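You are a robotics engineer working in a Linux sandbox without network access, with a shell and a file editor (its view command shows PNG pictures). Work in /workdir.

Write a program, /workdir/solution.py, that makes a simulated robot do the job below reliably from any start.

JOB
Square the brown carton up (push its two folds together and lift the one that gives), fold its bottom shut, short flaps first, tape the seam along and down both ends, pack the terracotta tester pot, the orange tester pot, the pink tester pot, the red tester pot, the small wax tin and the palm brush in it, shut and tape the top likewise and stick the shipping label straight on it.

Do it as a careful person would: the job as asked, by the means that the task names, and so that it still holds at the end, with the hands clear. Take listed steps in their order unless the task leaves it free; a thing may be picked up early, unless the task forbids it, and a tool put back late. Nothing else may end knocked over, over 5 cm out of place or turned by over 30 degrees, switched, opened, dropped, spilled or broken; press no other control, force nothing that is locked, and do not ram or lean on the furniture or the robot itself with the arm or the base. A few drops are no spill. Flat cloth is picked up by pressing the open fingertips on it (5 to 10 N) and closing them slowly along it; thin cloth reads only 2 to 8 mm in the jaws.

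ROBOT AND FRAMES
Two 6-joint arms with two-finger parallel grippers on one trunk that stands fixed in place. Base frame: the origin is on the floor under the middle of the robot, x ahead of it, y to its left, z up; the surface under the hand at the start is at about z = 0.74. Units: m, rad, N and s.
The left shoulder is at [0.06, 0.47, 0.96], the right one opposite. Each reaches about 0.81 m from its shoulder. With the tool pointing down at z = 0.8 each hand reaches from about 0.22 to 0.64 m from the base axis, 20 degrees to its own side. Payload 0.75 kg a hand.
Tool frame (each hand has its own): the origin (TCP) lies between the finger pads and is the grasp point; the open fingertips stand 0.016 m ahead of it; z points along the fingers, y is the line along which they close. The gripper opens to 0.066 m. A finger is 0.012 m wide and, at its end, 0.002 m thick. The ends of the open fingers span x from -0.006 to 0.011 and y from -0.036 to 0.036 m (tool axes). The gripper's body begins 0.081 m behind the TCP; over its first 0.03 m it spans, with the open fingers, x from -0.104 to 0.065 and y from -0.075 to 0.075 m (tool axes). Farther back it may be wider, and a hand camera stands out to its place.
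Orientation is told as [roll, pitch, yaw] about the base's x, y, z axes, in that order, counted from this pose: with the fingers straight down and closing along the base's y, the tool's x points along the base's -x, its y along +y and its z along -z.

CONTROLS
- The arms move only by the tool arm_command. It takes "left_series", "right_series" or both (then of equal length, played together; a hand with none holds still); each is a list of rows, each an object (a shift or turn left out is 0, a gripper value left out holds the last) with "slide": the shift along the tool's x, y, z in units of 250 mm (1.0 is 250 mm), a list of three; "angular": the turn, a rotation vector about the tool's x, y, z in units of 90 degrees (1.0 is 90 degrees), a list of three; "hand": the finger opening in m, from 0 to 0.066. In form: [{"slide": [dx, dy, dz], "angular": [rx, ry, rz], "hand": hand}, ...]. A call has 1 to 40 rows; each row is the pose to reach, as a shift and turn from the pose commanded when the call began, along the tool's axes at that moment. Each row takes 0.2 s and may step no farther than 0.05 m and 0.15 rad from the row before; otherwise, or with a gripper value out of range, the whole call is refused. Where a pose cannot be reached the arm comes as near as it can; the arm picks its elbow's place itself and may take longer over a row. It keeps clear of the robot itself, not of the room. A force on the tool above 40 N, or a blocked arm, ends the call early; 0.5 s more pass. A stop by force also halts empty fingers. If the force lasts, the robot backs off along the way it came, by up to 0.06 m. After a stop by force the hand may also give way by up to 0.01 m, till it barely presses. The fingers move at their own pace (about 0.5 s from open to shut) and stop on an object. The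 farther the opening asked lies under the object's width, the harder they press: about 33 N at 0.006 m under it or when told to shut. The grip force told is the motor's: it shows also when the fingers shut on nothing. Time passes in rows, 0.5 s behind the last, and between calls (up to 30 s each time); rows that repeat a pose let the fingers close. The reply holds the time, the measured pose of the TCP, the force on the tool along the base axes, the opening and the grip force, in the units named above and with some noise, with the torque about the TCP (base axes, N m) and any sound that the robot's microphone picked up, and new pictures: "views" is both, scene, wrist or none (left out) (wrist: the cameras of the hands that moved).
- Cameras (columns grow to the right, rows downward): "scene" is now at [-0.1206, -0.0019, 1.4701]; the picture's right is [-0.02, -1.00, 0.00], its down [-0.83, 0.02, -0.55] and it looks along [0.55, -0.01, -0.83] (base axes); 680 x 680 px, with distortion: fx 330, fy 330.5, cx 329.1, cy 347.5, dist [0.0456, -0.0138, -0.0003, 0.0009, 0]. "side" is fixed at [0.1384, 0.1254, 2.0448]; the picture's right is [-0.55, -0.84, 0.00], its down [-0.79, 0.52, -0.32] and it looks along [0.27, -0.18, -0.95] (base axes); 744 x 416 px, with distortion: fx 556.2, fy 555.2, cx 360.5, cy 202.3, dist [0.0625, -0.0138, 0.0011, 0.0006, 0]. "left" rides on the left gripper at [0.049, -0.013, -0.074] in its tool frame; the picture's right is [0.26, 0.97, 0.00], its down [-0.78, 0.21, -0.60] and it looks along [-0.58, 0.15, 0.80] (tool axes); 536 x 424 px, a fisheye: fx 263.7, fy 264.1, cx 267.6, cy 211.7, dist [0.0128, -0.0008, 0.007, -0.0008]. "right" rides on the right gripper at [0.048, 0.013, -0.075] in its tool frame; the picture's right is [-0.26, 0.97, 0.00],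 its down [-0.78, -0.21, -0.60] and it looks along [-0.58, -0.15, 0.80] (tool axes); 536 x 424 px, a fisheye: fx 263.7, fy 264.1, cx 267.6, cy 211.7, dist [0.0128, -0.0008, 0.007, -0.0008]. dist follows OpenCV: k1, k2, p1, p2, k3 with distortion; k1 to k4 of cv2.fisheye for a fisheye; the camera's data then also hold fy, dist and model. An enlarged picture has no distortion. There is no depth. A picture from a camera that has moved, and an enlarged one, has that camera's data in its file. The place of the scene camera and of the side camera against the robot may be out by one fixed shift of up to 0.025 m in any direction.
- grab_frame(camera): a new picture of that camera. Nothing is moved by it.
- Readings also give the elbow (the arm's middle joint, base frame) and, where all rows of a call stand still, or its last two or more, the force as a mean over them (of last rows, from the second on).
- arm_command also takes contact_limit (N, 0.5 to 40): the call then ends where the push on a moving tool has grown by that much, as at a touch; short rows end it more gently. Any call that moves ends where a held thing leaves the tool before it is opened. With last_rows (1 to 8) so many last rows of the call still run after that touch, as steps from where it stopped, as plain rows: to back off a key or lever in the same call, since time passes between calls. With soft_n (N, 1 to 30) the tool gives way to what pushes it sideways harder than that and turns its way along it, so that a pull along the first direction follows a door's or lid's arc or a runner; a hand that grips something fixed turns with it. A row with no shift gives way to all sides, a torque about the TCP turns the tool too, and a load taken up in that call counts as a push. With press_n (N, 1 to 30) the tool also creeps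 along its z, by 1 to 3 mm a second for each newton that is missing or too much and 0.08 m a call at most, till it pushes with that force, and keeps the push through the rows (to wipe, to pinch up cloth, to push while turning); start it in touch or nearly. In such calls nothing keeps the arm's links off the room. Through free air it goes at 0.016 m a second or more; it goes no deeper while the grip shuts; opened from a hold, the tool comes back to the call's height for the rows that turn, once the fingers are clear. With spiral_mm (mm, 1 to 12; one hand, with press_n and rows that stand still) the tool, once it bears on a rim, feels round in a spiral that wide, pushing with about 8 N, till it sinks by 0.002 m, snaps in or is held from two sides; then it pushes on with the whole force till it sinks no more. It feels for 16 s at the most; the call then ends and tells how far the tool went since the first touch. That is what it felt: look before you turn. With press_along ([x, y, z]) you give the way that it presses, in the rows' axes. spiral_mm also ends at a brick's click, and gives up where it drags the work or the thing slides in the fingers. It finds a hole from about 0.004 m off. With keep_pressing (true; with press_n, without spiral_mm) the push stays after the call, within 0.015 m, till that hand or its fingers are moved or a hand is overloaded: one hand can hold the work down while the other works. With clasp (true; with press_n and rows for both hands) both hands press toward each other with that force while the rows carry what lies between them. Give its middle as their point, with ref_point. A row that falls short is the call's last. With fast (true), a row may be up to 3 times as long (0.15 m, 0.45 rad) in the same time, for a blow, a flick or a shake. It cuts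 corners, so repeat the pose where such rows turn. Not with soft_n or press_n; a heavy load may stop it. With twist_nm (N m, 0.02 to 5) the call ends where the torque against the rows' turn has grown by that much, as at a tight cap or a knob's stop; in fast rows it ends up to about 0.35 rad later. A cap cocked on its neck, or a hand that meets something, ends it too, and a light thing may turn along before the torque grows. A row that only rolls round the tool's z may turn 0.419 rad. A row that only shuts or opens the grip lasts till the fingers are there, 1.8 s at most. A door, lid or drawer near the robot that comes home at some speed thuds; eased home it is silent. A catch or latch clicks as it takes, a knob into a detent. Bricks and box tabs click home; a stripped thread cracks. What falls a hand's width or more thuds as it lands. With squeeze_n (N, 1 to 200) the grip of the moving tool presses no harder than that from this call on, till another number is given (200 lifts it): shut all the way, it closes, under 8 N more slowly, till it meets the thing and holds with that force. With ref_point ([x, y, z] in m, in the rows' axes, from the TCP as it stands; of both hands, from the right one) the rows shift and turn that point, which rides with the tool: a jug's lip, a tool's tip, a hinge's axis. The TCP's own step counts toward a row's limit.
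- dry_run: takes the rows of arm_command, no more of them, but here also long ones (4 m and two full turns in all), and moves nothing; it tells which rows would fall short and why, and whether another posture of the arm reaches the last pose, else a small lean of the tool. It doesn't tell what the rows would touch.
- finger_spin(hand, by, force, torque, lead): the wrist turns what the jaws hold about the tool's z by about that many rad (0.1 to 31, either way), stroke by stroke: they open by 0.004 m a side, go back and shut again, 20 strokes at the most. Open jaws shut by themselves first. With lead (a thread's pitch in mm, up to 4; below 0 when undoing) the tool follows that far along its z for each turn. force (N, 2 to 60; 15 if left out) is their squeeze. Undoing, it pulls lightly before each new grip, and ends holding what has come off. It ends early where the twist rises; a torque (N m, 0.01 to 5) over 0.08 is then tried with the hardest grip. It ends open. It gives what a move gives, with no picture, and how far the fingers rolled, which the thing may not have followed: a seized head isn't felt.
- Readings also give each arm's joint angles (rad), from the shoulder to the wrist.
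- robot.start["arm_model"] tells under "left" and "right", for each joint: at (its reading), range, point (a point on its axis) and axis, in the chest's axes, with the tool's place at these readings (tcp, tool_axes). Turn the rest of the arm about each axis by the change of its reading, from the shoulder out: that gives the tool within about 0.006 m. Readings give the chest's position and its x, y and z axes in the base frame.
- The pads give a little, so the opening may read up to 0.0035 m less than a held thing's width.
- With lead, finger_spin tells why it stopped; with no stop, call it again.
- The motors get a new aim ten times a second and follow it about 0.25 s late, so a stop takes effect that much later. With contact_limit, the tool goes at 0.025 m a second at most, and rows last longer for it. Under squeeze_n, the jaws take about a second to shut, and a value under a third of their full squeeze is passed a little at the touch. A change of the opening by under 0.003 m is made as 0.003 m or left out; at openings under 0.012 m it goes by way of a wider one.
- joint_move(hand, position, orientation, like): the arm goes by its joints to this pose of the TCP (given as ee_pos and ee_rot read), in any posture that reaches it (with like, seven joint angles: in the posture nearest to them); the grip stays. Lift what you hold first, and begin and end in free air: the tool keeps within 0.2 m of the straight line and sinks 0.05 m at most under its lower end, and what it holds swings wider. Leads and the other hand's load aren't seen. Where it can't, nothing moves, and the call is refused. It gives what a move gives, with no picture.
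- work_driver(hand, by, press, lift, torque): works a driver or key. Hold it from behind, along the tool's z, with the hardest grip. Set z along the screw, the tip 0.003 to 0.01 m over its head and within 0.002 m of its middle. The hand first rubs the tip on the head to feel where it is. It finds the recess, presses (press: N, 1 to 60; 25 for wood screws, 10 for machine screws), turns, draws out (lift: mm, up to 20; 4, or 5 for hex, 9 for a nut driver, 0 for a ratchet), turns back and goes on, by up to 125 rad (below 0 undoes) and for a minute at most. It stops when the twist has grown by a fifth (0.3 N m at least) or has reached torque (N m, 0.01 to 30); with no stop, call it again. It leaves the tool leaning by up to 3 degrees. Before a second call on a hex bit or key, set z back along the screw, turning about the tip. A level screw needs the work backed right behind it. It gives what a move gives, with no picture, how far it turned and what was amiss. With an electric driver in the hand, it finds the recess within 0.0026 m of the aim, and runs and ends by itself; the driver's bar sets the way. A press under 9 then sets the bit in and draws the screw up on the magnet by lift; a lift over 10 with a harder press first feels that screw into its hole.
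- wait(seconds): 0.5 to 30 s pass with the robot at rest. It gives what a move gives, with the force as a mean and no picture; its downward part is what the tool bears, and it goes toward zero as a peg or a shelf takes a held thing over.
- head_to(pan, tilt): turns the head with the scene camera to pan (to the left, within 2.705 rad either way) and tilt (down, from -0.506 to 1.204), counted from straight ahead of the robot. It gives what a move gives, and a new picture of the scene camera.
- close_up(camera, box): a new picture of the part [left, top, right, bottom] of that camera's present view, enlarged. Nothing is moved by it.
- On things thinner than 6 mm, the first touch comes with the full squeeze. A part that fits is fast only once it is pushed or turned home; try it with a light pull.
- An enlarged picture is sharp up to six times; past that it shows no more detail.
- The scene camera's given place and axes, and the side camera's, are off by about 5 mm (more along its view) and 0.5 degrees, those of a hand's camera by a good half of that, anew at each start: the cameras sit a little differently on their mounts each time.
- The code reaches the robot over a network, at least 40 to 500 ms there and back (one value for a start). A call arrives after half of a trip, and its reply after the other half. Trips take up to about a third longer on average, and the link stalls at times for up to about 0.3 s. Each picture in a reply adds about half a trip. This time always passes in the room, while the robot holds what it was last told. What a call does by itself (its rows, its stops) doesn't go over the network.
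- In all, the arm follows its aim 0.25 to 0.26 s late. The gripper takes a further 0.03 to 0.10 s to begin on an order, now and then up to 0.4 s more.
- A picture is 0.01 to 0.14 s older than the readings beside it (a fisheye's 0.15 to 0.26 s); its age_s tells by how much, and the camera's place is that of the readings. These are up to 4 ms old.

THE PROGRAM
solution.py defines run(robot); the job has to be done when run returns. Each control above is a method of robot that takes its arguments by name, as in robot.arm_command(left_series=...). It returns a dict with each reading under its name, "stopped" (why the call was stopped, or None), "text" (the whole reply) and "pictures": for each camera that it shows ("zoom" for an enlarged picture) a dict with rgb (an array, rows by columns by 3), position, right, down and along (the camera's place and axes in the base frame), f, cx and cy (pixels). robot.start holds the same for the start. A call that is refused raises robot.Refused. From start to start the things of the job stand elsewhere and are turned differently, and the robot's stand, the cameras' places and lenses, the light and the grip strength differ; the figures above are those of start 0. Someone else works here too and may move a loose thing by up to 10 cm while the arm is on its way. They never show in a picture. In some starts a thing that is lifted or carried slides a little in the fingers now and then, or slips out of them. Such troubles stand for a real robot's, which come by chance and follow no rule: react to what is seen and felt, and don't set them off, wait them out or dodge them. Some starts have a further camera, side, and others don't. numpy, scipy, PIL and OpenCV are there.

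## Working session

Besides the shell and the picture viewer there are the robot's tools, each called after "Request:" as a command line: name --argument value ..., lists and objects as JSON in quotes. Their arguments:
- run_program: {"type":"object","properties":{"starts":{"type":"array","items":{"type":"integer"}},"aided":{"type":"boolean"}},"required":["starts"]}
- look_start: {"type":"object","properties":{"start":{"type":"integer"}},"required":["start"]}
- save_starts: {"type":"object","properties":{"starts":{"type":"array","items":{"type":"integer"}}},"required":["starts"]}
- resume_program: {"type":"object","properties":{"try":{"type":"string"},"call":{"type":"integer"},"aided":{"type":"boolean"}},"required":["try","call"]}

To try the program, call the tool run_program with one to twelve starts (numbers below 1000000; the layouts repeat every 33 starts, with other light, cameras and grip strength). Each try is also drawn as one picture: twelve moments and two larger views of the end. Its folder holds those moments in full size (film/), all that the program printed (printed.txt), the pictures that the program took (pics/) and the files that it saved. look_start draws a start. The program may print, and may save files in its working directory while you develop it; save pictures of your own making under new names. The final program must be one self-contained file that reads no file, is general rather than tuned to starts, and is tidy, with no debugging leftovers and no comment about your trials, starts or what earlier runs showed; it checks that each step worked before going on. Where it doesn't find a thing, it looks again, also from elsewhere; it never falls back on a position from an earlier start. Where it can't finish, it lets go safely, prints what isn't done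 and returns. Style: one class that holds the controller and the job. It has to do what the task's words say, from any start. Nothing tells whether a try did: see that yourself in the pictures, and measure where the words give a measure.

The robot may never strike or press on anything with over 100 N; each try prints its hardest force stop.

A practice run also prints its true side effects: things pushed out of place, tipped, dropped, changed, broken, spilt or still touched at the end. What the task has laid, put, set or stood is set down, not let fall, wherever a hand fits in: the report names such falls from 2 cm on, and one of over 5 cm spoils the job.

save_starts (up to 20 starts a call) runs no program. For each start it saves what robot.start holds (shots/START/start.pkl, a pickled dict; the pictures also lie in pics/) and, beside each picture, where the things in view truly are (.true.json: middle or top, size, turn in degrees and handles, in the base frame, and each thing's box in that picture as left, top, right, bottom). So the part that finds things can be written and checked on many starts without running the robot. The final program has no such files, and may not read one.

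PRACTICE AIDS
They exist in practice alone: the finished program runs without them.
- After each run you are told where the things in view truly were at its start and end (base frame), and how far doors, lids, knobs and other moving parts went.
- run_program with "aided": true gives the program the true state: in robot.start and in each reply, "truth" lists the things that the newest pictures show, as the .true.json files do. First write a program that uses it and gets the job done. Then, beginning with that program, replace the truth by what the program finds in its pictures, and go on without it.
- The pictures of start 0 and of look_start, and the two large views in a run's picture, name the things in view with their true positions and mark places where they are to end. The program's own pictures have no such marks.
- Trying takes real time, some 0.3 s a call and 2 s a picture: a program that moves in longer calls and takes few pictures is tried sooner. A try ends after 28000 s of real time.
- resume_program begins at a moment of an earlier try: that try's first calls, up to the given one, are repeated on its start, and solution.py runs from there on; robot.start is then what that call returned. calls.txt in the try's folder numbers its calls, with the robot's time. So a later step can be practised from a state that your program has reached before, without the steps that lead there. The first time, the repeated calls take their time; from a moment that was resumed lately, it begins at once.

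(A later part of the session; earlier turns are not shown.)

```bash
cd /workdir && cat src/30_ctrl.py src/40_look.py
```

```text
class CartonJob:
    """The controller of the two arms and the steps of the job."""

    def __init__(self, robot):
        self.robot = robot
        self.now = robot.start
        self.offsets = {hand: np.zeros(6) for hand in HANDS}
        self.mounts = {camera: np.zeros(6) for camera in HANDS + ("scene",)}
        self.aim = {hand: self.pose(hand) for hand in HANDS}
        self.sent = dict(self.aim)
        self.q = {hand: self.joints(hand) for hand in HANDS}
        self.way = {hand: np.zeros(6) for hand in HANDS}
        self.push = {hand: np.zeros(3) for hand in HANDS}
        self.trim = {hand: np.zeros(3) for hand in HANDS}
        self.contact = dict.fromkeys(HANDS, TIP)
        self.heard, self.tables, self.lens = [], {}, None
        self.things, self.packed, self.carried = {}, [], None
        self.flat = self.gun = self.label = self.in_hand = self.rim = self.axis = None

    # ------------------------------------------------------------------ moving

    def call(self, name, **arguments):
        reply = getattr(self.robot, name)(**arguments)
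        if "left_ee_pos" in reply:
            self.now = reply
        for line in reply["text"].splitlines():
            self.heard += line[7:].split(", ") if line.startswith("heard: ") else []
        return reply

    def take_hold(self):
        """Commands each hand to where it is, so that the commanded pose is known."""
        for hand in HANDS:
            self.start_afresh(hand)
            self.set_joints(hand)

    def start_afresh(self, hand):
        self.aim[hand], self.sent[hand] = self.pose(hand), self.read_pose(hand)
        self.q[hand] = self.joints(hand) + self.offsets[hand]
        self.way[hand], self.push[hand], self.trim[hand] = np.zeros(6), np.zeros(3), np.zeros(3)

    def joints(self, hand):
        return np.delete(self.now[hand + "_joint angles"], 2) * JOINT_SIGN[hand]

    def read_pose(self, hand):
        angles = self.now[hand + "_ee_rot"]
        return vec(*self.now[hand + "_ee_pos"]), Rotation.from_euler("xyz", angles).as_matrix() @ TOOL_DOWN

    def pose(self, hand):
        """Where the TCP truly is."""
        (p, R), (twist, shift) = self.read_pose(hand), misplacement(hand, self.joints(hand), self.offsets[hand])
        return twist @ p + shift, twist @ R

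    def opening(self, hand):
        return self.now[hand + "_opening"]

    def held_back(self, hand):
        """How far the tool's working point rests from where it was sent."""
        (p, R), (aim_p, aim_R) = self.pose(hand), self.aim[hand]
        return p - aim_p + (R - aim_R) @ self.contact[hand]

    def rows_for(self, paths, speed, spin):
        """Cuts the hands' waypoints (place, axes, opening, push; None keeps) into rows that are played together."""
        rows = {hand: [] for hand in paths}
        at = {hand: (*self.aim[hand], None, self.push[hand]) for hand in paths}
        for points in zip(*paths.values()):
            legs, count = {}, 1
            for hand, point in zip(paths, points):
                p, R, opening, push = (*point, None, None)[:4]
                p = at[hand][0] if p is None else np.asarray(p, float)
                R = at[hand][1] if R is None else R
                push = at[hand][3] if push is None else push + np.zeros(3)
                legs[hand] = (p - at[hand][0], rotvec(at[hand][1].T @ R), opening, push - at[hand][3])
                count = max(count, np.linalg.norm(legs[hand][0]) / min(0.2 * speed, 0.034),
                            np.linalg.norm(legs[hand][1]) / min(0.2 * spin, 0.105), np.linalg.norm(legs[hand][3]) / 2)
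            count = int(np.ceil(count - 1e-6))
            for hand, (shift, twist, opening, more) in legs.items():
                p, R, _, push = at[hand]
                rows[hand] += [(p + t * shift, R @ Rotation.from_rotvec(t * twist).as_matrix(), opening, push + t * more)
                               for t in np.linspace(0, 1, count + 1)[1:]]
                at[hand] = rows[hand][-1]
        return rows

    def led_rows(self, hand, rows):
        """The rows, each with the pose to command so that the lagging joints arrive there, the joints' way and their angles."""
        q, way, led = self.q[hand], self.way[hand], []
        for p, R, opening, push, *given in rows:
            nxt = given[0] if given else eased_joints(hand, p + self.trim[hand], R, q)
            if joint_margin(nxt) < min(0.01, joint_margin(q)):
                raise RuntimeError(f"the {hand} hand can't reach {np.round(p, 3)}")
            way, q = np.clip(way + (nxt - q) / 0.002, -1, 1), nxt
            ask = q - self.offsets[hand] - joint_lag(hand, q, way, -push, self.contact[hand])
            led.append(Row(arm_chain(hand, ask)[:2], (p, R), opening, push, way, q))
        return led

    def short_rows(self, led):
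        """Splits the rows that step farther than the robot allows."""
        short = {hand: [] for hand in led}
        for rows in zip(*led.values()):
            froms = [short[hand][-1].sent if short[hand] else self.sent[hand] for hand in led]
            count = int(max(steps_between(start, row.sent, 0.048, 0.145) for start, row in zip(froms, rows))) + 1
            for hand, start, row in zip(led, froms, rows):
                short[hand] += [row._replace(sent=between(start, row.sent, t)) for t in np.linspace(0, 1, count + 1)[1:]]
        return short

    def play(self, rows, **options):
        """Sends the rows; raises where the robot stops short."""
        led = self.short_rows({hand: self.led_rows(hand, rows[hand]) for hand in rows})
        while any(led.values()):
            count = min([40] + [k for hand in led for k, row in enumerate(led[hand][:40])
                                if np.linalg.norm(rotvec(self.sent[hand][1].T @ row.sent[1])) > 2.8])
            series = {}
            for hand in led:
                p, R = self.sent[hand]
                series[hand + "_series"] = [
                    {"slide": (R.T @ (row.sent[0] - p) / 0.25).tolist(), "angular": (rotvec(R.T @ row.sent[1]) / (np.pi / 2)).tolist(),
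                     **({} if row.opening is None else {"hand": float(row.opening)})} for row in led[hand][:count]]
            reply = self.call("arm_command", **series, **options)
            for hand in led:
                self.sent[hand], self.aim[hand], _, self.push[hand], self.way[hand], self.q[hand] = led[hand][:count][-1]
                del led[hand][:count]
            short = [hand for hand in led if f"{hand} hand out of reach" in reply["text"]
                     and steps_between(self.pose(hand), self.aim[hand], 0.015, 0.08) > 1]
            if reply["stopped"] or short:
                for hand in short or HANDS:
                    self.start_afresh(hand)
                raise RuntimeError(reply["stopped"] or f"the {short[0]} hand fell short")

    def follow(self, paths, speed=0.15, spin=0.5, rest=0, **options):
        rows = self.rows_for(paths, speed, spin)
        self.play({hand: series + series[-1:] * rest for hand, series in rows.items()}, **options)

    def make_up(self, *hands, most=0.02, axes=(1, 1, 1)):
        """Commands hands farther by as much as a load holds them back, until they let go of it."""
        for hand in hands:
            self.trim[hand] = np.clip(self.trim[hand] - np.clip(self.held_back(hand), -0.01, 0.01) * axes, -most, most)
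        self.follow({hand: [(None, None)] for hand in hands}, rest=1)

    def ease(self, *hands):
        for hand in hands:
            self.trim[hand] = np.zeros(3)

    def move(self, hand, p=None, R=None, opening=None, push=None, **options):
        self.follow({hand: [(p, R, opening, push)]}, **options)

    def shift(self, hand, by, **options):
        self.move(hand, self.aim[hand][0] + by, **options)

    def grip(self, hand, opening, **options):
        self.move(hand, opening=opening, rest=2, **options)

    def posture_for(self, hand, path):
        """The joint angles at a path's first waypoint from which the arm follows it best, and how well."""
        rated = [(min(path_margin(hand, q, path), 0.3) - 0.01 * np.abs(q - self.q[hand]).sum(), q)
                 for q in postures(hand, *path[0][:2])]
        return max(rated, key=lambda entry: entry[0], default=(-1.0, None))

    def best_of(self, hand, paths):
        return max(paths, key=lambda path: self.posture_for(hand, path)[0])

    def swing(self, paths, opening=None, speed=0.2, arch=0.0):
        """Takes hands through free air to the first waypoints of their paths, evenly in their joints."""
        for hand, path in paths.items():
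            start, end = self.q[hand], self.posture_for(hand, path)[1]
            if joint_margin(end) < 0.01:
                raise RuntimeError(f"the {hand} hand can't reach {np.round(path[0][0], 3)}")
            steps = []
            for t in np.linspace(0, 1, int(np.abs(end - start).max() / 0.08) + 2)[1:]:
                q = start + t * (end - start)
                p, R = arm_chain(hand, q)[:2]
                sunk = self.aim[hand][0][2] + t * (path[0][0][2] - self.aim[hand][0][2]) + arch * sin(180 * t) - p[2]
                for raised in postures(hand, p + max(sunk, 0) * Z, R)[:1]:
                    q[:3] = raised[:3] if joint_margin(np.r_[raised[:3], q[3:]]) > 0.01 else q[:3]
                steps.append(q)
            self.lead_joints(hand, steps, opening, speed)
            self.set_joints(hand)

    def lead_joints(self, hand, steps, opening=None, speed=0.2, spin=0.6):
        """Leads an arm through joint angles; the forearm doesn't roll while the wrist passes its straight posture."""
        self.ease(hand)
        steps = np.array([self.q[hand], *steps])
        bend = steps[:, 4] - self.offsets[hand][4]
        if bend[0] * bend[-1] < 0:
            straight = np.abs(bend) < 0.2
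            straight[[0, -1]] = False
            roll = np.interp(0, *(column[np.argsort(bend)] for column in (bend, steps[:, 3])))
            steps[straight, 5] += steps[straight, 3] - roll
            steps[straight, 3] = roll
        rows = []
        for start, end in zip(steps, steps[1:]):
            count = max(steps_between(arm_chain(hand, start), arm_chain(hand, end), min(0.2 * speed, 0.034), min(0.2 * spin, 0.105)),
                        np.abs(end - start).max() / 0.2)
            rows += [(*arm_chain(hand, q)[:2], opening, self.push[hand], q) for q in np.linspace(start, end, int(count) + 2)[1:]]
        self.play({hand: rows})

    def set_joints(self, hand):
        """Ends the drift that rows gather, by a joint move to the pose that is commanded already."""
        p, R = self.sent[hand]
        try:
            self.call("joint_move", hand=hand, position=p.tolist(),
                      like=np.insert((self.q[hand] - self.offsets[hand]) * JOINT_SIGN[hand], 2, 0).tolist(),
                      orientation=Rotation.from_matrix(R @ TOOL_DOWN).as_euler("xyz").tolist())
        except self.robot.Refused:
            self.q[hand] = arm_joints(hand, *self.aim[hand], self.joints(hand))

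    def approach(self, paths, opening=None, **options):
        """Swings to the paths' first waypoints and follows the others."""
        self.swing(paths, opening)
        self.follow({hand: path[1:] for hand, path in paths.items()}, **options)

    # ------------------------------------------------------------------ looking

    def view_of(self, camera, picture):
        view = dict(picture, camera=camera, q=self.joints(camera) if camera in HANDS else None, table=self.tables.get(camera))
        return set_place(view, self.offsets, self.mounts)

    def look(self, camera):
        return self.view_of(camera, self.call("grab_frame", camera=camera)["pictures"][camera])

    def look_close(self, point, size):
        """An enlarged scene picture, about size wide at the point."""
        lens = set_place(self.lens, self.offsets, self.mounts)
        middle, half = project(lens, point), lens["f"] * size / 2 / ((point - lens["p"]) @ lens["R"][:, 2])
        box = np.clip(np.r_[middle - half, middle + half], 0, lens["rgb"].shape[0]).astype(int)
        return self.view_of("scene", self.call("close_up", camera="scene", box=box.tolist())["pictures"]["zoom"])

    def turn_head(self, pan, tilt):
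        self.lens = self.view_of("scene", self.call("head_to", pan=pan, tilt=tilt)["pictures"]["scene"])
        self.lens["table"] = self.tables.setdefault("scene", table_colour(self.lens))
        return self.lens

    def park(self, *hands):
        self.swing({hand: [PARKED[hand]] for hand in hands or HANDS}, OPEN)

    def survey_poses(self, hand, middle, count):
        """Poses, as unlike each other as can be, from which the hand's camera sees the flat carton."""
        found = []
        for toward, tilt, roll in itertools.product(range(0, 360, 20), (5, 20, 35, 50), range(0, 360, 20)):
            sight = slant(heading(toward), tilt)
            R = frame(sight, heading(roll)) @ turn(Y, 22)
            p = middle - 0.36 * sight - R @ HAND_CAMERA
            wrist = p - WRIST_TO_TCP * R[:, 2]
            q = (postures(hand, p, R) + [None])[0]
            if p[2] > 0.88 and 0.25 < p[0] < 0.56 and 0.18 < wrist[0] < 0.56 and joint_margin(q) > 0.25 and q[4] > 0.37:
                if abs(q[3]) < 1.3 and abs(q[5]) < 2.2 and abs(wrist[1] + SHOULDER[hand][1]) > 0.3:
                    found.append((q * [2, 2, 2, 1, 1.5, 0.7], (p, R)))
        spots = np.array([spot for spot, _ in found])
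        chosen = [int(np.linalg.norm(spots - spots.mean(axis=0), axis=1).argmin())]
        while len(chosen) < count:
            chosen.append(int(np.linalg.norm(spots[:, None] - spots[chosen], axis=2).min(axis=1).argmax()))
        return [found[k][1] for k in sorted(chosen, key=lambda k: spots[k][5])]

    def survey(self):
        """Finds the flat carton and calibrates the arms and the cameras on it."""
        self.park()
        for pan, tilt in ((HEAD_PAN, HEAD_TILT), (0.2, 1.0), (-0.6, 0.9)):
            self.flat = find_flat(self.turn_head(pan, tilt))
            if self.flat is not None:
                break
        else:
            raise RuntimeError("the flat carton is not to be seen")
        if pan != HEAD_PAN:
            self.turn_head(HEAD_PAN, HEAD_TILT)
        views = [self.find_flat()]
        place = self.flat
        for hand in HANDS:
            for goal in self.survey_poses(hand, level_of(place, TABLE), 6):
                self.swing({hand: [goal]})
                views.append(self.look(hand))
            self.tables[hand] = np.median([table_colour(view) for view in views[-6:]], axis=0)
            self.park(hand)
        self.find_flat()
        if np.abs((self.flat - place) * (1, 1, 0.003)).max() > 0.003:
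            raise RuntimeError("the flat carton was moved while it was measured")
        self.flat, offsets, self.mounts, counts = calibrate(views, place)
        for hand in HANDS:
            self.q[hand] = self.q[hand] + offsets[hand] - self.offsets[hand]
            self.aim[hand], self.offsets[hand] = arm_chain(hand, self.q[hand])[:2], offsets[hand]
        self.counts = counts

    # ------------------------------------------------------------------ finding things

    def arms(self):
        return [part for hand in HANDS for part in arm_parts(hand, self.joints(hand) + self.offsets[hand], self.opening(hand))]

    def find_flat(self):
        for size in (0.62, 1.3):
            view = self.look_close(level_of(self.flat, TABLE), size)
            place = find_flat(view)
            if place is not None:
                self.flat = place
                return view
        raise RuntimeError("the flat carton is not to be seen")

    def table_views(self, z):
        """Top views, at a level, of the table's left and right parts."""
        return [top_view(self.look_close(middle, 0.8), middle, 0.7, 0.002, self.arms()) for middle in (vec(0.5, 0.08, z), vec(0.5, -0.5, z))]

    def seek(self, tops, model, others, spread, size, least):
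        """Looks closely at the likeliest places of a model, and strikes them off, till it fits at one. Gives the fit and its view."""
        for _ in range(4):
            (score, guess), top = max(((search(top, model, [np.r_[top["grid"].mean(axis=(0, 1))[:2], other] for other in others]), top)
                                       for top in tops), key=lambda entry: entry[0][0])
            middle = level_of(guess, top["grid"][0, 0, 2])
            close = top_view(self.look_close(middle, max(1.2 * size, 0.3)), middle, size, size / 300, self.arms())
            found, quality = fit([close], model, guess, spread)
            for top in tops:
                struck = sum(painted(top, model(guess)).values()) > 0
                for seen in top["seen"].values():
                    seen[struck] = 0
            if quality > least:
                return found, close
        return None, None

    def find_gun(self):
        self.gun = self.seek(self.table_views(GUN_LEVEL), lambda x: gun_parts(*gun_pose(x)), range(-180, 180, 10), (0.01, 0.01, 6), 0.42, 0.5)[0]
        if self.gun is None:
            raise RuntimeError("the tape gun is not to be seen")

    def find_label(self):
        self.label = self.seek(self.table_views(LABEL_LEVEL), lambda x: label_parts(level_of(x, LABEL_LEVEL), x[2]),
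                               range(-80, 91, 10), (0.01, 0.01, 6), 0.2, 0.45)[0]
        if self.label is None:
            raise RuntimeError("the label is not to be seen")

    def find_things(self):
        """Finds the things that are still to be packed."""
        tops, eye = self.table_views(TABLE + 0.04), set_place(self.lens, self.offsets, self.mounts)["p"]
        missing, self.things = [name for name in THINGS if name not in self.packed], {}
        for name in list(missing):
            name = name if name not in PAINTS else next(name for name in missing if name in PAINTS)
            middle = TABLE + THINGS[name].height / 2
            place, top = self.seek(tops, lambda x: thing_parts(name, level_of(x, middle), Z, eye), [()], (0.01, 0.01), 0.14, 0.35)
            if place is None:
                raise RuntimeError(f"the {name} is not to be seen")
            if name in PAINTS:
                paint = np.median(top["tones"][painted(top, thing_parts(name, level_of(place, middle), Z, eye)[-1:])["paint"] > 0], axis=0)
                name = min(set(missing) & set(PAINTS), key=lambda name: np.linalg.norm(paint[1:] - PAINTS[name]))
            missing.remove(name)
            self.things[name] = level_of(place, TABLE)

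    def find_box(self, upper, lower=None, lying=False):
        """Fits the box, with its flaps about at the given angles, or shut below. Gives its skew and its upper flaps' angles."""
        height = WIDTH / 2 + CARD if lying else HEIGHT / 2 + (FLAP if lower == 0 else 0.001)

        def model(x):
            parts = carton_parts(x[3], x[4:], [90 if lower is None else lower] * 4)
            level = height * cos(x[3]) if lying else height
            return placed(parts, level_of(x, TABLE + level), turn(Z, x[2]) @ turn(X, 90 * lying))

        middle = level_of(self.rim, TABLE + 1.4 * height)
        hidden, guess = self.arms() + gun_parts(*gun_pose(self.gun)), np.r_[middle[:2], bearing(self.axis), 0, upper]
        for size in (0.5, 0.8):
            view = self.look_close(middle, size)
            if size > 0.5:
                turns = [guess + yaw * np.eye(8)[2] for yaw in range(-48, 49, 6)]
                guess = search(top_view(view, middle, size, 0.004, hidden), model, turns)[1]
            x, quality = fit([top_view(view, level_of(guess, middle[2]), 0.5, 0.0012, hidden)], model, guess,
                             [0.02, 0.02, 10, 15 if lying else 3] + [1 if angle == 90 else 8 for angle in upper],
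                             (16, 12, 8, 8, 6, 4, 4, 3, 2, 2))
            if quality > 0.8:
                self.rim, self.axis = level_of(x, TABLE + height + (not lying) * HEIGHT / 2), heading(x[2])
                return x[3], x[4:]
        raise RuntimeError("the carton isn't as it should be")
```

```bash
cd /workdir && cat src/45_carry.py src/50_square.py src/55_flaps.py
```

```text
    # ------------------------------------------------------------------ moving the things

    def fixtures(self):
        """The label's feeder, the tape gun as it lies and the open box, as blocks."""
        (roller, G), ahead = gun_pose(self.gun), heading(self.label[2])
        found = [block(self.label + 0.014 * ahead, LABEL_LEVEL, 0, (0.072, 0.06), ahead), block(roller + G @ GUN_ROLL, 0.797, 0.054),
                 block(roller + G @ vec(-0.23, 0.0345, 0), 0.785, 0, (0.065, 0.011), G[:, 0]),
                 block(roller + G @ vec(-0.03, 0.015, 0), 0.795, 0.02, (0.03, 0), G @ heading(-27))]
        return found + ([] if self.rim is None else [block(self.rim, self.rim[2] + FLAP, CARD, (LENGTH / 2, WIDTH / 2), self.axis)])

    def standing(self, name):
        return block(self.things[name], TABLE + THINGS[name].height, THINGS[name].width / 2)

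    @staticmethod
    def holding(name, foot, R, up=0.0, opening=None):
        """A waypoint that has the pads at the grip of a thing which stands on a point."""
        return foot + (THINGS[name].grip[1] + up) * Z - R @ PAD, R, opening

    @staticmethod
    def gape(name):
        return min(OPEN, THINGS[name].width + 0.015)

    def grasp(self, hand, name, foot, tilt, rise):
        """The best axes of the tool, at a tilt, with which a hand can come down on a thing and lift it; None if there are none."""
        rated, others = [], self.fixtures() + [self.standing(other) for other in self.things if other != name]
        for aside in range(-180, 180, 6):
            R = leaning(bearing(foot - SHOULDER[hand]) + aside, tilt)
            path = [self.holding(name, foot, R, up) for up in (rise, 0)]
            reach = min((path_margin(hand, q, path) for q in postures(hand, *path[0][:2])[:1]), default=-1.0)
            points = hand_points(*path[1][:2], self.gape(name))
            room = clearance(points, others + [PLATFORM]) if reach > 0.03 else 0.0
            if room > 0.003:
                rated.append((min(room, 0.02) / 0.02 + min(reach, 0.2) / 0.4 - abs(aside) / 400, R))
        return max(rated, key=lambda entry: entry[0], default=(0, None))[1]

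    def pick(self, hand, name, R, rise):
        """Takes a thing by its grip, once the hand's camera has seen it there."""
        thing = THINGS[name]
        self.approach({hand: [self.holding(name, self.things[name], R, up) for up in (max(rise, 0.09), 0.06)]}, self.gape(name))
        self.make_up(hand)
        view, middle = self.look(hand), self.things[name] + thing.height / 2 * Z
        place, quality = fit([top_view(view, middle, 0.2, 0.0006, self.arms())],
                             lambda x: thing_parts(name, level_of(x, middle[2]), Z, view["p"]), middle[:2], (0.01, 0.01), (12, 8, 6, 4, 3, 2))
        if quality < 0.25 or np.linalg.norm(place - middle[:2]) > 0.015:
            raise RuntimeError(f"the {name} is not where it was")
        foot = level_of(place, TABLE)
        self.follow({hand: [self.holding(name, foot, R, 0.035)]}, speed=0.08)
        self.make_up(hand)
        self.follow({hand: [self.holding(name, foot, R)]}, speed=0.06)
        self.grip(hand, 0.0, squeeze_n=22)
        if abs(self.opening(hand) - thing.grip[0]) > 0.008:
            raise RuntimeError(f"the fingers missed the {name}")
        self.carried = (hand, name, foot, R)
        self.ease(hand)
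        self.follow({hand: [self.holding(name, foot, R, 0.02)]}, speed=0.05)
        self.follow({hand: [self.holding(name, foot, R, rise)]}, speed=0.12)

    def put(self, hand, name, foot, R, rise):
        self.swing({hand: [self.holding(name, foot, R, up) for up in (rise, 0)]}, speed=0.15)
        self.make_up(hand)
        self.follow({hand: [self.holding(name, foot, R, 0.03)]}, speed=0.08)
        self.make_up(hand)
        self.follow({hand: [self.holding(name, foot, R, 0.002)]}, speed=0.04)
        if self.opening(hand) < 0.02:
            raise RuntimeError(f"the {name} was lost")
        self.grip(hand, THINGS[name].width + 0.009, squeeze_n=200)
        self.carried = None
        self.follow({hand: [self.holding(name, foot, R, rise)]}, speed=0.1)
        self.ease(hand)

    def free_spots(self, name, zones):
        """Places on the bare table, clear of zones, where a thing can stand."""
        others = self.fixtures() + [self.standing(other) for other in self.things if other != name]
        leftmost = max([self.label[1] + 0.03] + [place[1] for place in self.things.values()])
        for top in self.table_views(TABLE):
            bare = cv2.blur(top["seen"]["table"], (33, 33))[::10, ::10] > 0.9
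            for spot in top["grid"][::10, ::10][bare]:
                if 0.285 < spot[0] < 0.62 and spot[1] < leftmost and clearance(spot[None], zones) > 0 and clearance(spot[None], others) > 0.05:
                    yield spot

    def shift_thing(self, name, spots):
        """Sets a thing on the first of the spots that a hand can take it to."""
        ways = [(hand, tilt, self.grasp(hand, name, self.things[name], tilt, 0.09)) for hand in HANDS for tilt in (15, 30, 38, 46)]
        for spot, (hand, tilt, taking) in itertools.product(spots, ways):
            putting = None if taking is None else self.grasp(hand, name, spot, tilt, 0.09)
            if putting is not None:
                self.pick(hand, name, taking, 0.09)
                self.put(hand, name, spot, putting, 0.09)
                self.things[name] = spot
                return self.park(hand)
        raise RuntimeError(f"no hand can move the {name} aside")

    # ------------------------------------------------------------------ squaring the carton up

    def tip_of(self, hand):
        p, R = self.pose(hand)
        return p + R @ TIP

    def flat_way(self, place):
        """The ground that the flat carton sweeps on its way to a place, with that where the box is worked on, as blocks."""
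        way = [self.flat + t * vec(*(place - self.flat)[:2], wrap(place[2] - self.flat[2])) for t in np.linspace(0.15, 1, 7)]
        return [block(at, 1.0, 0, ((LENGTH + WIDTH) / 2, HEIGHT / 2 + FLAP), heading(at[2])) for at in way]

    def rate_place(self, place):
        """What speaks against squaring the carton at a place, and the things that are in the way of it."""
        left, right, corner = fold_holds(place)
        paths = {"left": [left(-0.012, 0.1), left(-0.012, 0), left(SHOVE, 0.01, 50)],
                 "right": [right(0.392, 0.1), right(0.39, 0), corner(55, 0), corner(95, 0, slid=SHOVE), corner(133, 0, slid=SHOVE)]}
        reach = min(max([-1] + [path_margin(hand, q, path) for q in postures(hand, *path[0][:2])]) for hand, path in paths.items())
        if reach < 0.05:
            return np.inf, []
        hands = np.concatenate([hand_points(*path[1][:2], 0.04) for path in paths.values()])
        way = self.flat_way(place)
        outlines = np.concatenate([outline(ground) for ground in way])
        room = min(clearance(np.r_[hands, outlines], self.fixtures()), max(outline(way[0])[:, 0].max(), 0.6) + 0.01 - outlines[:, 0].max())
        names = [name for name, foot in self.things.items() if clearance(hands, [self.standing(name)]) < 0.008
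                 or clearance(foot[None], way + WORK_GROUND) < THINGS[name].width / 2 + 0.015]
        return len(names) + abs(place[2] + 72) / 15 + 5 * max(0.2 - reach, 0) + 400 * max(0.01 - room, 0) + 20 * max(0.35 - left(0, 0)[0][0], 0), names

    def make_room(self):
        """Chooses where to square the carton, takes the things out of the way and drags it there."""
        self.find_flat()
        self.find_things()
        places = [vec(*(vec(x, y, 0) + (LENGTH + WIDTH) / 2 * heading(yaw))[:2], yaw)
                  for x in np.arange(0.32, 0.41, 0.02) for y in np.arange(-0.1, 0.07, 0.015) for yaw in (-64, -72, -80)]
        place = min(places, key=lambda place: self.rate_place(place)[0] + np.linalg.norm((place - self.flat)[:2]))
        zones = [(*ground[:3], 0.055, 1.0) for ground in self.flat_way(place) + WORK_GROUND]
        zones += [block(place - 0.22 * heading(place[2]), 1.0, 0.08), block(place + 0.22 * heading(place[2]), 1.0, 0.11),
                  block(self.gun - 0.04 * heading(self.gun[2]), 1.0, 0.11)]
        for name in sorted(self.rate_place(place)[1], key=lambda name: self.things[name][1]):
            spots = self.free_spots(name, zones)
            self.shift_thing(name, sorted(spots, key=lambda spot: np.linalg.norm(spot - self.things[name])))
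        for _ in range(3):
            self.find_flat()
            if np.linalg.norm((place - self.flat)[:2]) < 0.008 and abs(wrap(place[2] - self.flat[2])) < 3:
                return
            self.drag_flat(place)
        raise RuntimeError("the flat carton didn't follow the hand")

    def drag_flat(self, place):
        """Presses the open fingertips on the flat carton and slides it along the table."""
        change = vec(*(place - self.flat)[:2], wrap(place[2] - self.flat[2]))
        pull = 2.5 * change * (1, 1, 0) / max(np.linalg.norm(change[:2]), 0.01)

        def on(t, roll, up=0.0, push=None):
            at = self.flat + t * change
            return tipped(level_of(at + 0.02 * heading(at[2]), TABLE + 0.009 + up), leaning(at[2] + roll, 0), OPEN, push)

        path = self.best_of("right", [[on(0, roll, 0.1), on(0, roll, 0.012), on(0, roll, 0, -10 * Z), on(0.02, roll, 0, pull - 10 * Z),
                                       *(on(t, roll) for t in (0.25, 0.5, 0.75, 1)), on(1, roll, 0, -3 * Z), on(1, roll, 0.01, 0), on(1, roll, 0.1)]
                                      for roll in (0, 90, 180, 270)])
        self.approach({"right": path[:2]}, OPEN)
        self.follow({"right": path[2:-1]}, speed=0.05, spin=0.25)
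        self.follow({"right": path[-1:]})
        self.park("right")

    def open_carton(self, poke):
        """Pushes the folds together, lifts the raised one, and bends the walls past square so that they stay."""
        left, right, corner = fold_holds(self.flat)
        self.swing({"left": [left(-0.012, 0.1), left(-0.01, 0), left(SHOVE, 0, 50)],
                    "right": [right(0.392, 0.1), right(0.38, 0), right(0.33, 0.16), right(0.22, 0.12)]}, 0.03)
        self.follow({"left": [left(-0.012, 0.02), left(-0.01, 0.003)], "right": [right(0.39, 0.02), right(0.388, 0.004)]}, speed=0.08)
        self.follow({"left": [left(-0.01, 0.001, push=-3 * Z)], "right": [right(0.388, 0.001, push=-3 * Z)]}, speed=0.03)
        floor = self.tip_of("left")[2] - TABLE
        level = self.tip_of("right")[2] - TABLE - abs(self.pose("right")[1][2, 1]) * 0.015 + poke
        corner = fold_holds(self.flat, level)[2]
        self.follow({"left": [left(-0.01, floor, push=0), left(-0.004, floor)],
                     "right": [right(0.388, level, push=0), right(0.381, level)]}, speed=0.03)
        self.follow({"left": [left(0.004, floor)], "right": [corner(2, 0.042)]}, speed=0.04)
        self.follow({"right": [corner(9, 0.042), corner(16, 0.03), corner(24, 0.018), corner(35, 0.008), corner(45, 0.006)]}, speed=0.04)
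        if (self.tip_of("right") - self.tip_of("left")) @ heading(self.flat[2]) > 0.353:
            self.follow({"right": [corner(angle, -0.004) for angle in (35, 20, 2)] + [right(0.395, level), right(0.395, 0.1)]}, speed=0.04)
            raise RuntimeError("the folds didn't give")
        self.follow({"left": [left(slid - 0.002, floor + rise, tilt) for slid, rise, tilt in
                              ((0.004, 0, 20), (0, 0.009, 22), (0.03, 0.009, 30), (0.06, 0.009, 38), (0.09, 0.009, 46), (SHOVE, 0.009, 50))],
                     "right": [corner(angle, 0.004, down, slid) for angle, down, slid in
                               ((55, 0.002, 0), (56, 0.002, 0), (66, 0.004, 0.03), (76, 0.006, 0.06), (86, 0.006, 0.09), (95, 0.006, SHOVE))]},
                    speed=0.05)
        self.follow({"right": [corner(100, 0.004, 0.006, SHOVE, push=-6 * Z)]})
        self.follow({"left": [left(SHOVE - 0.04, 0.02, 50), left(SHOVE - 0.06, 0.08, 45), left(SHOVE - 0.16, 0.2, 20)]})
        self.follow({"right": [corner(angle, -0.003, 0.006, SHOVE, push=-push * Z)
                               for angle, push in ((110, 5), (120, 3), (127, 2), (133, 2))]}, speed=0.05)
        self.call("wait", seconds=30)
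        self.follow({"right": [corner(angle, -0.003, 0.002, SHOVE, push=0) for angle in (125, 115, 105)]
                     + [corner(98, -0.008, -0.01, SHOVE, opening=0.05), corner(92, -0.02, -0.06, SHOVE, opening=0.05)]}, speed=0.05)
        self.rim, self.axis = level_of(self.flat + 0.03 * heading(self.flat[2]), TABLE), heading(self.flat[2])
        self.park()

    # ------------------------------------------------------------------ turning the carton

    def lay_down(self, to_centre, to_axis):
        """Clasps the box between level fingertips, off its middle so that its weight helps, and lays it on its far side."""
        def clasp(side, at, axis, angle, gap=0.0, push=CLASP, tilt=88):
            R = turn(axis, angle) @ leaning(bearing(-side * axis), tilt)
            spot = at + turn(axis, angle) @ (0.008 * Z - 0.057 * np.cross(Z, axis))
            return tipped(spot + side * axis * (LENGTH / 2 + CARD + gap), R, 0.024, -side * axis * push)

        def midway(t):
            at = centre + t * (to_centre - centre)
            return vec(at[0], at[1], TABLE + 0.18), unit(self.axis + t * (to_axis - self.axis)), -75 * t

        centre = self.on_box(0, 0, -HEIGHT / 2)
        stages = [(0.15, [(centre + 0.1 * Z, self.axis, 0, 0.04, 0, 70), (centre, self.axis, 0, 0.02, 0)]),
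                  (0.04, [(centre, self.axis, 0, 0, 0), (centre, self.axis, 0)]),
                  (0.08, [*(midway(t) for t in np.linspace(0, 1, 7)), (to_centre + 0.03 * Z, to_axis, -75)]),
                  (0.04, [(to_centre, to_axis, -85)]),
                  (0.04, [(to_centre, to_axis, -90, 0, 0), (to_centre, to_axis, -90, 0.025, 0)]),
                  (0.15, [(to_centre + 0.1 * Z, to_axis, -90, 0.04, 0)])]
        paths = {hand: [clasp(side, *step) for _, stage in stages for step in stage] for hand, side in zip(HANDS, (-1, 1))}
        self.swing(paths, 0.024)
        for speed, stage in stages:
            self.follow({hand: [path.pop(0) for _ in stage] for hand, path in paths.items()}, speed=speed, spin=0.4)

    def stand_up(self, centre, along, to_centre, to_along):
        """Pinches the upper wall of the lying carton from its near end and stands it with that end up."""
        def hold(roll, at, axis, angle, out=0.0, opening=None, lean=0.0):
            R = turn(axis, angle)
            inward, top = R @ np.cross(Z, axis), R @ Z
            spot = at + top * (WIDTH + CARD) / 2 - inward * (HEIGHT / 2 - 0.01 + out) + axis * out * np.tan(np.radians(lean))
            return tipped(spot, frame(inward * cos(lean) - axis * sin(lean), roll * top), opening)

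        def midway(t):
            at = centre + t * (to_centre - centre)
            return vec(at[0], at[1], TABLE + 0.17), unit(along + t * (to_along - along)), -90 * t

        stages = [(0.15, [(centre + 0.1 * Z, along, 0, 0.115), (centre, along, 0, 0.105, 0.04)]),
                  (0.08, [(centre, along, 0)]),
                  (0.1, [*(midway(t) for t in np.linspace(0, 1, 7)), (to_centre + 0.015 * Z, to_along, -90)]),
                  (0.03, [(to_centre, to_along, -90)]),
                  (0.1, [(to_centre, to_along, -90, 0.05, 0.03, 15), (to_centre, to_along, -90, 0.11, 0.03, 28)])]
        path = self.best_of("right", [[hold(roll, *step) for _, stage in stages for step in stage] for roll in (1, -1)])
        self.swing({"right": path}, 0.04)
        for number, (speed, stage) in enumerate(stages):
            self.follow({"right": [path.pop(0) for _ in stage]}, speed=speed)
            if number in (1, 3):
                self.grip("right", 0.0 if number == 1 else 0.03)

    # ------------------------------------------------------------------ folding the flaps

    def on_box(self, along, across, up):
        """A point from the middle of the box's rim: toward its right end, toward its far side and upward."""
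        return self.rim + along * self.axis + across * np.cross(Z, self.axis) + up * Z

    def on_flap(self, outward, angle, radius, aside=0.0):
        """A point on the outer face of the flap that is hinged toward outward, and the push that folds it."""
        long = abs(outward @ self.axis) < 0.5
        hinge = self.rim + (LONG_HINGE * outward if long else SHORT_HINGE * outward - 0.004 * Z)
        inward = slant(-outward, 90 - angle)
        moment = (1.4 if long else 1.0) * np.interp(angle, (0, 15, 90), (0, 0.17, 0.23))
        return hinge + radius * slant(-outward, 180 - angle) - CARD / 2 * inward + aside, moment / radius * inward

    def fold_short_flaps(self):
        """Both hands fold a flap each; the right hand's open fingers end holding both down."""
        aside = 0.02 * np.cross(Z, self.axis)

        def left(angle, up=0.0):
            point, push = self.on_flap(-self.axis, angle, 0.068 - max(angle, 0) / 6000, aside)
            return reaching("left", point + (up + 0.003 * sin(angle)) * Z, 72 - max(angle, 0) * 0.09, 0.04, push)

        def right(angle, up=0.0):
            point, push = self.on_flap(self.axis, angle, 0.075, aside)
            R = turn(self.axis, -max(angle, 0) / 14) @ frame(slant(self.axis, max(angle, 0) / 16), -self.axis)
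            return tipped(point + OPEN / 2 * R[:, 1] + up * Z, R, OPEN, push)

        self.approach({"left": [left(-20, 0.05), left(-8)], "right": [right(-8, 0.04), right(-8)]})
        self.follow({"left": [left(angle) for angle in (0, 15, 30, 45, 60, 75, 90, 96, 96)],
                     "right": [right(angle) for angle in (0, 15, 30, 45, 58, 68, 76, 85, 96)]}, speed=0.05)
        self.follow({"left": [reaching("left", self.on_box(-0.11, 0.01, 0.025), 63, push=0),
                              reaching("left", self.on_box(-0.17, -0.02, 0.06), 80, 0.03)],
                     "right": [(None, None, None, -5.5 * Z)] * 2})

    def fold_long_flaps(self):
        """The left hand turns the near flap by its corner, the right hand pushes the far one and then both shut."""
        across, upright = np.cross(Z, self.axis), leaning(bearing(self.axis), 0)

        def left(angle, back=0.0, opening=None, push=None):
            R = turn(self.axis, -angle) @ leaning(bearing(self.axis), 80)
            point = self.on_flap(-across, angle, 0.064, -0.086 * self.axis)[0] + CARD / 2 * R[:, 1]
            return tipped(point - back * R[:, 2], R, opening, push)

        def right(angle, up=0.0):
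            point, push = self.on_flap(across, angle, np.interp(angle, (0, 60, 90), (0.073, 0.066, 0.05)), -0.01 * self.axis)
            return tipped(point - OPEN / 2 * across + up * Z, upright, OPEN, push)

        self.follow({"left": [left(0, 0.05, 0.03), left(0)]}, speed=0.1)
        self.grip("left", 0.0)
        self.follow({"left": [left(angle, push=-3 * Z) for angle in (15, 30)]}, speed=0.05)
        self.follow({"left": [left(angle, push=-3 * Z) for angle in (45, 55)]}, speed=0.05)
        self.follow({"right": [(self.aim["right"][0] + 0.02 * Z + 0.008 * across, None, 0.05, 0),
                               tipped(self.on_box(0.02, 0.04, 0.1), leaning(bearing(self.axis) + 90, 0))],
                     "left": [left(60), left(65)]})
        self.follow({"right": [right(-8, 0.03), right(-8)]})
        for angles in ((0, 15, 30), (45, 60, 68)):
            steps = [right(angle) for angle in angles]
            self.follow({"right": steps, "left": [left(65, push=-3 * Z - step[3] * [1, 1, 0] * 0.7) for step in steps]}, speed=0.05)
        self.follow({"left": [left(65, 0, 0.012, 0), left(65, 0.004), left(65, 0.06)]}, speed=0.08)
        self.follow({"right": [tipped(self.on_box(-0.01, 0, 0.002), upright, OPEN, -12 * Z)]}, speed=0.04)
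```

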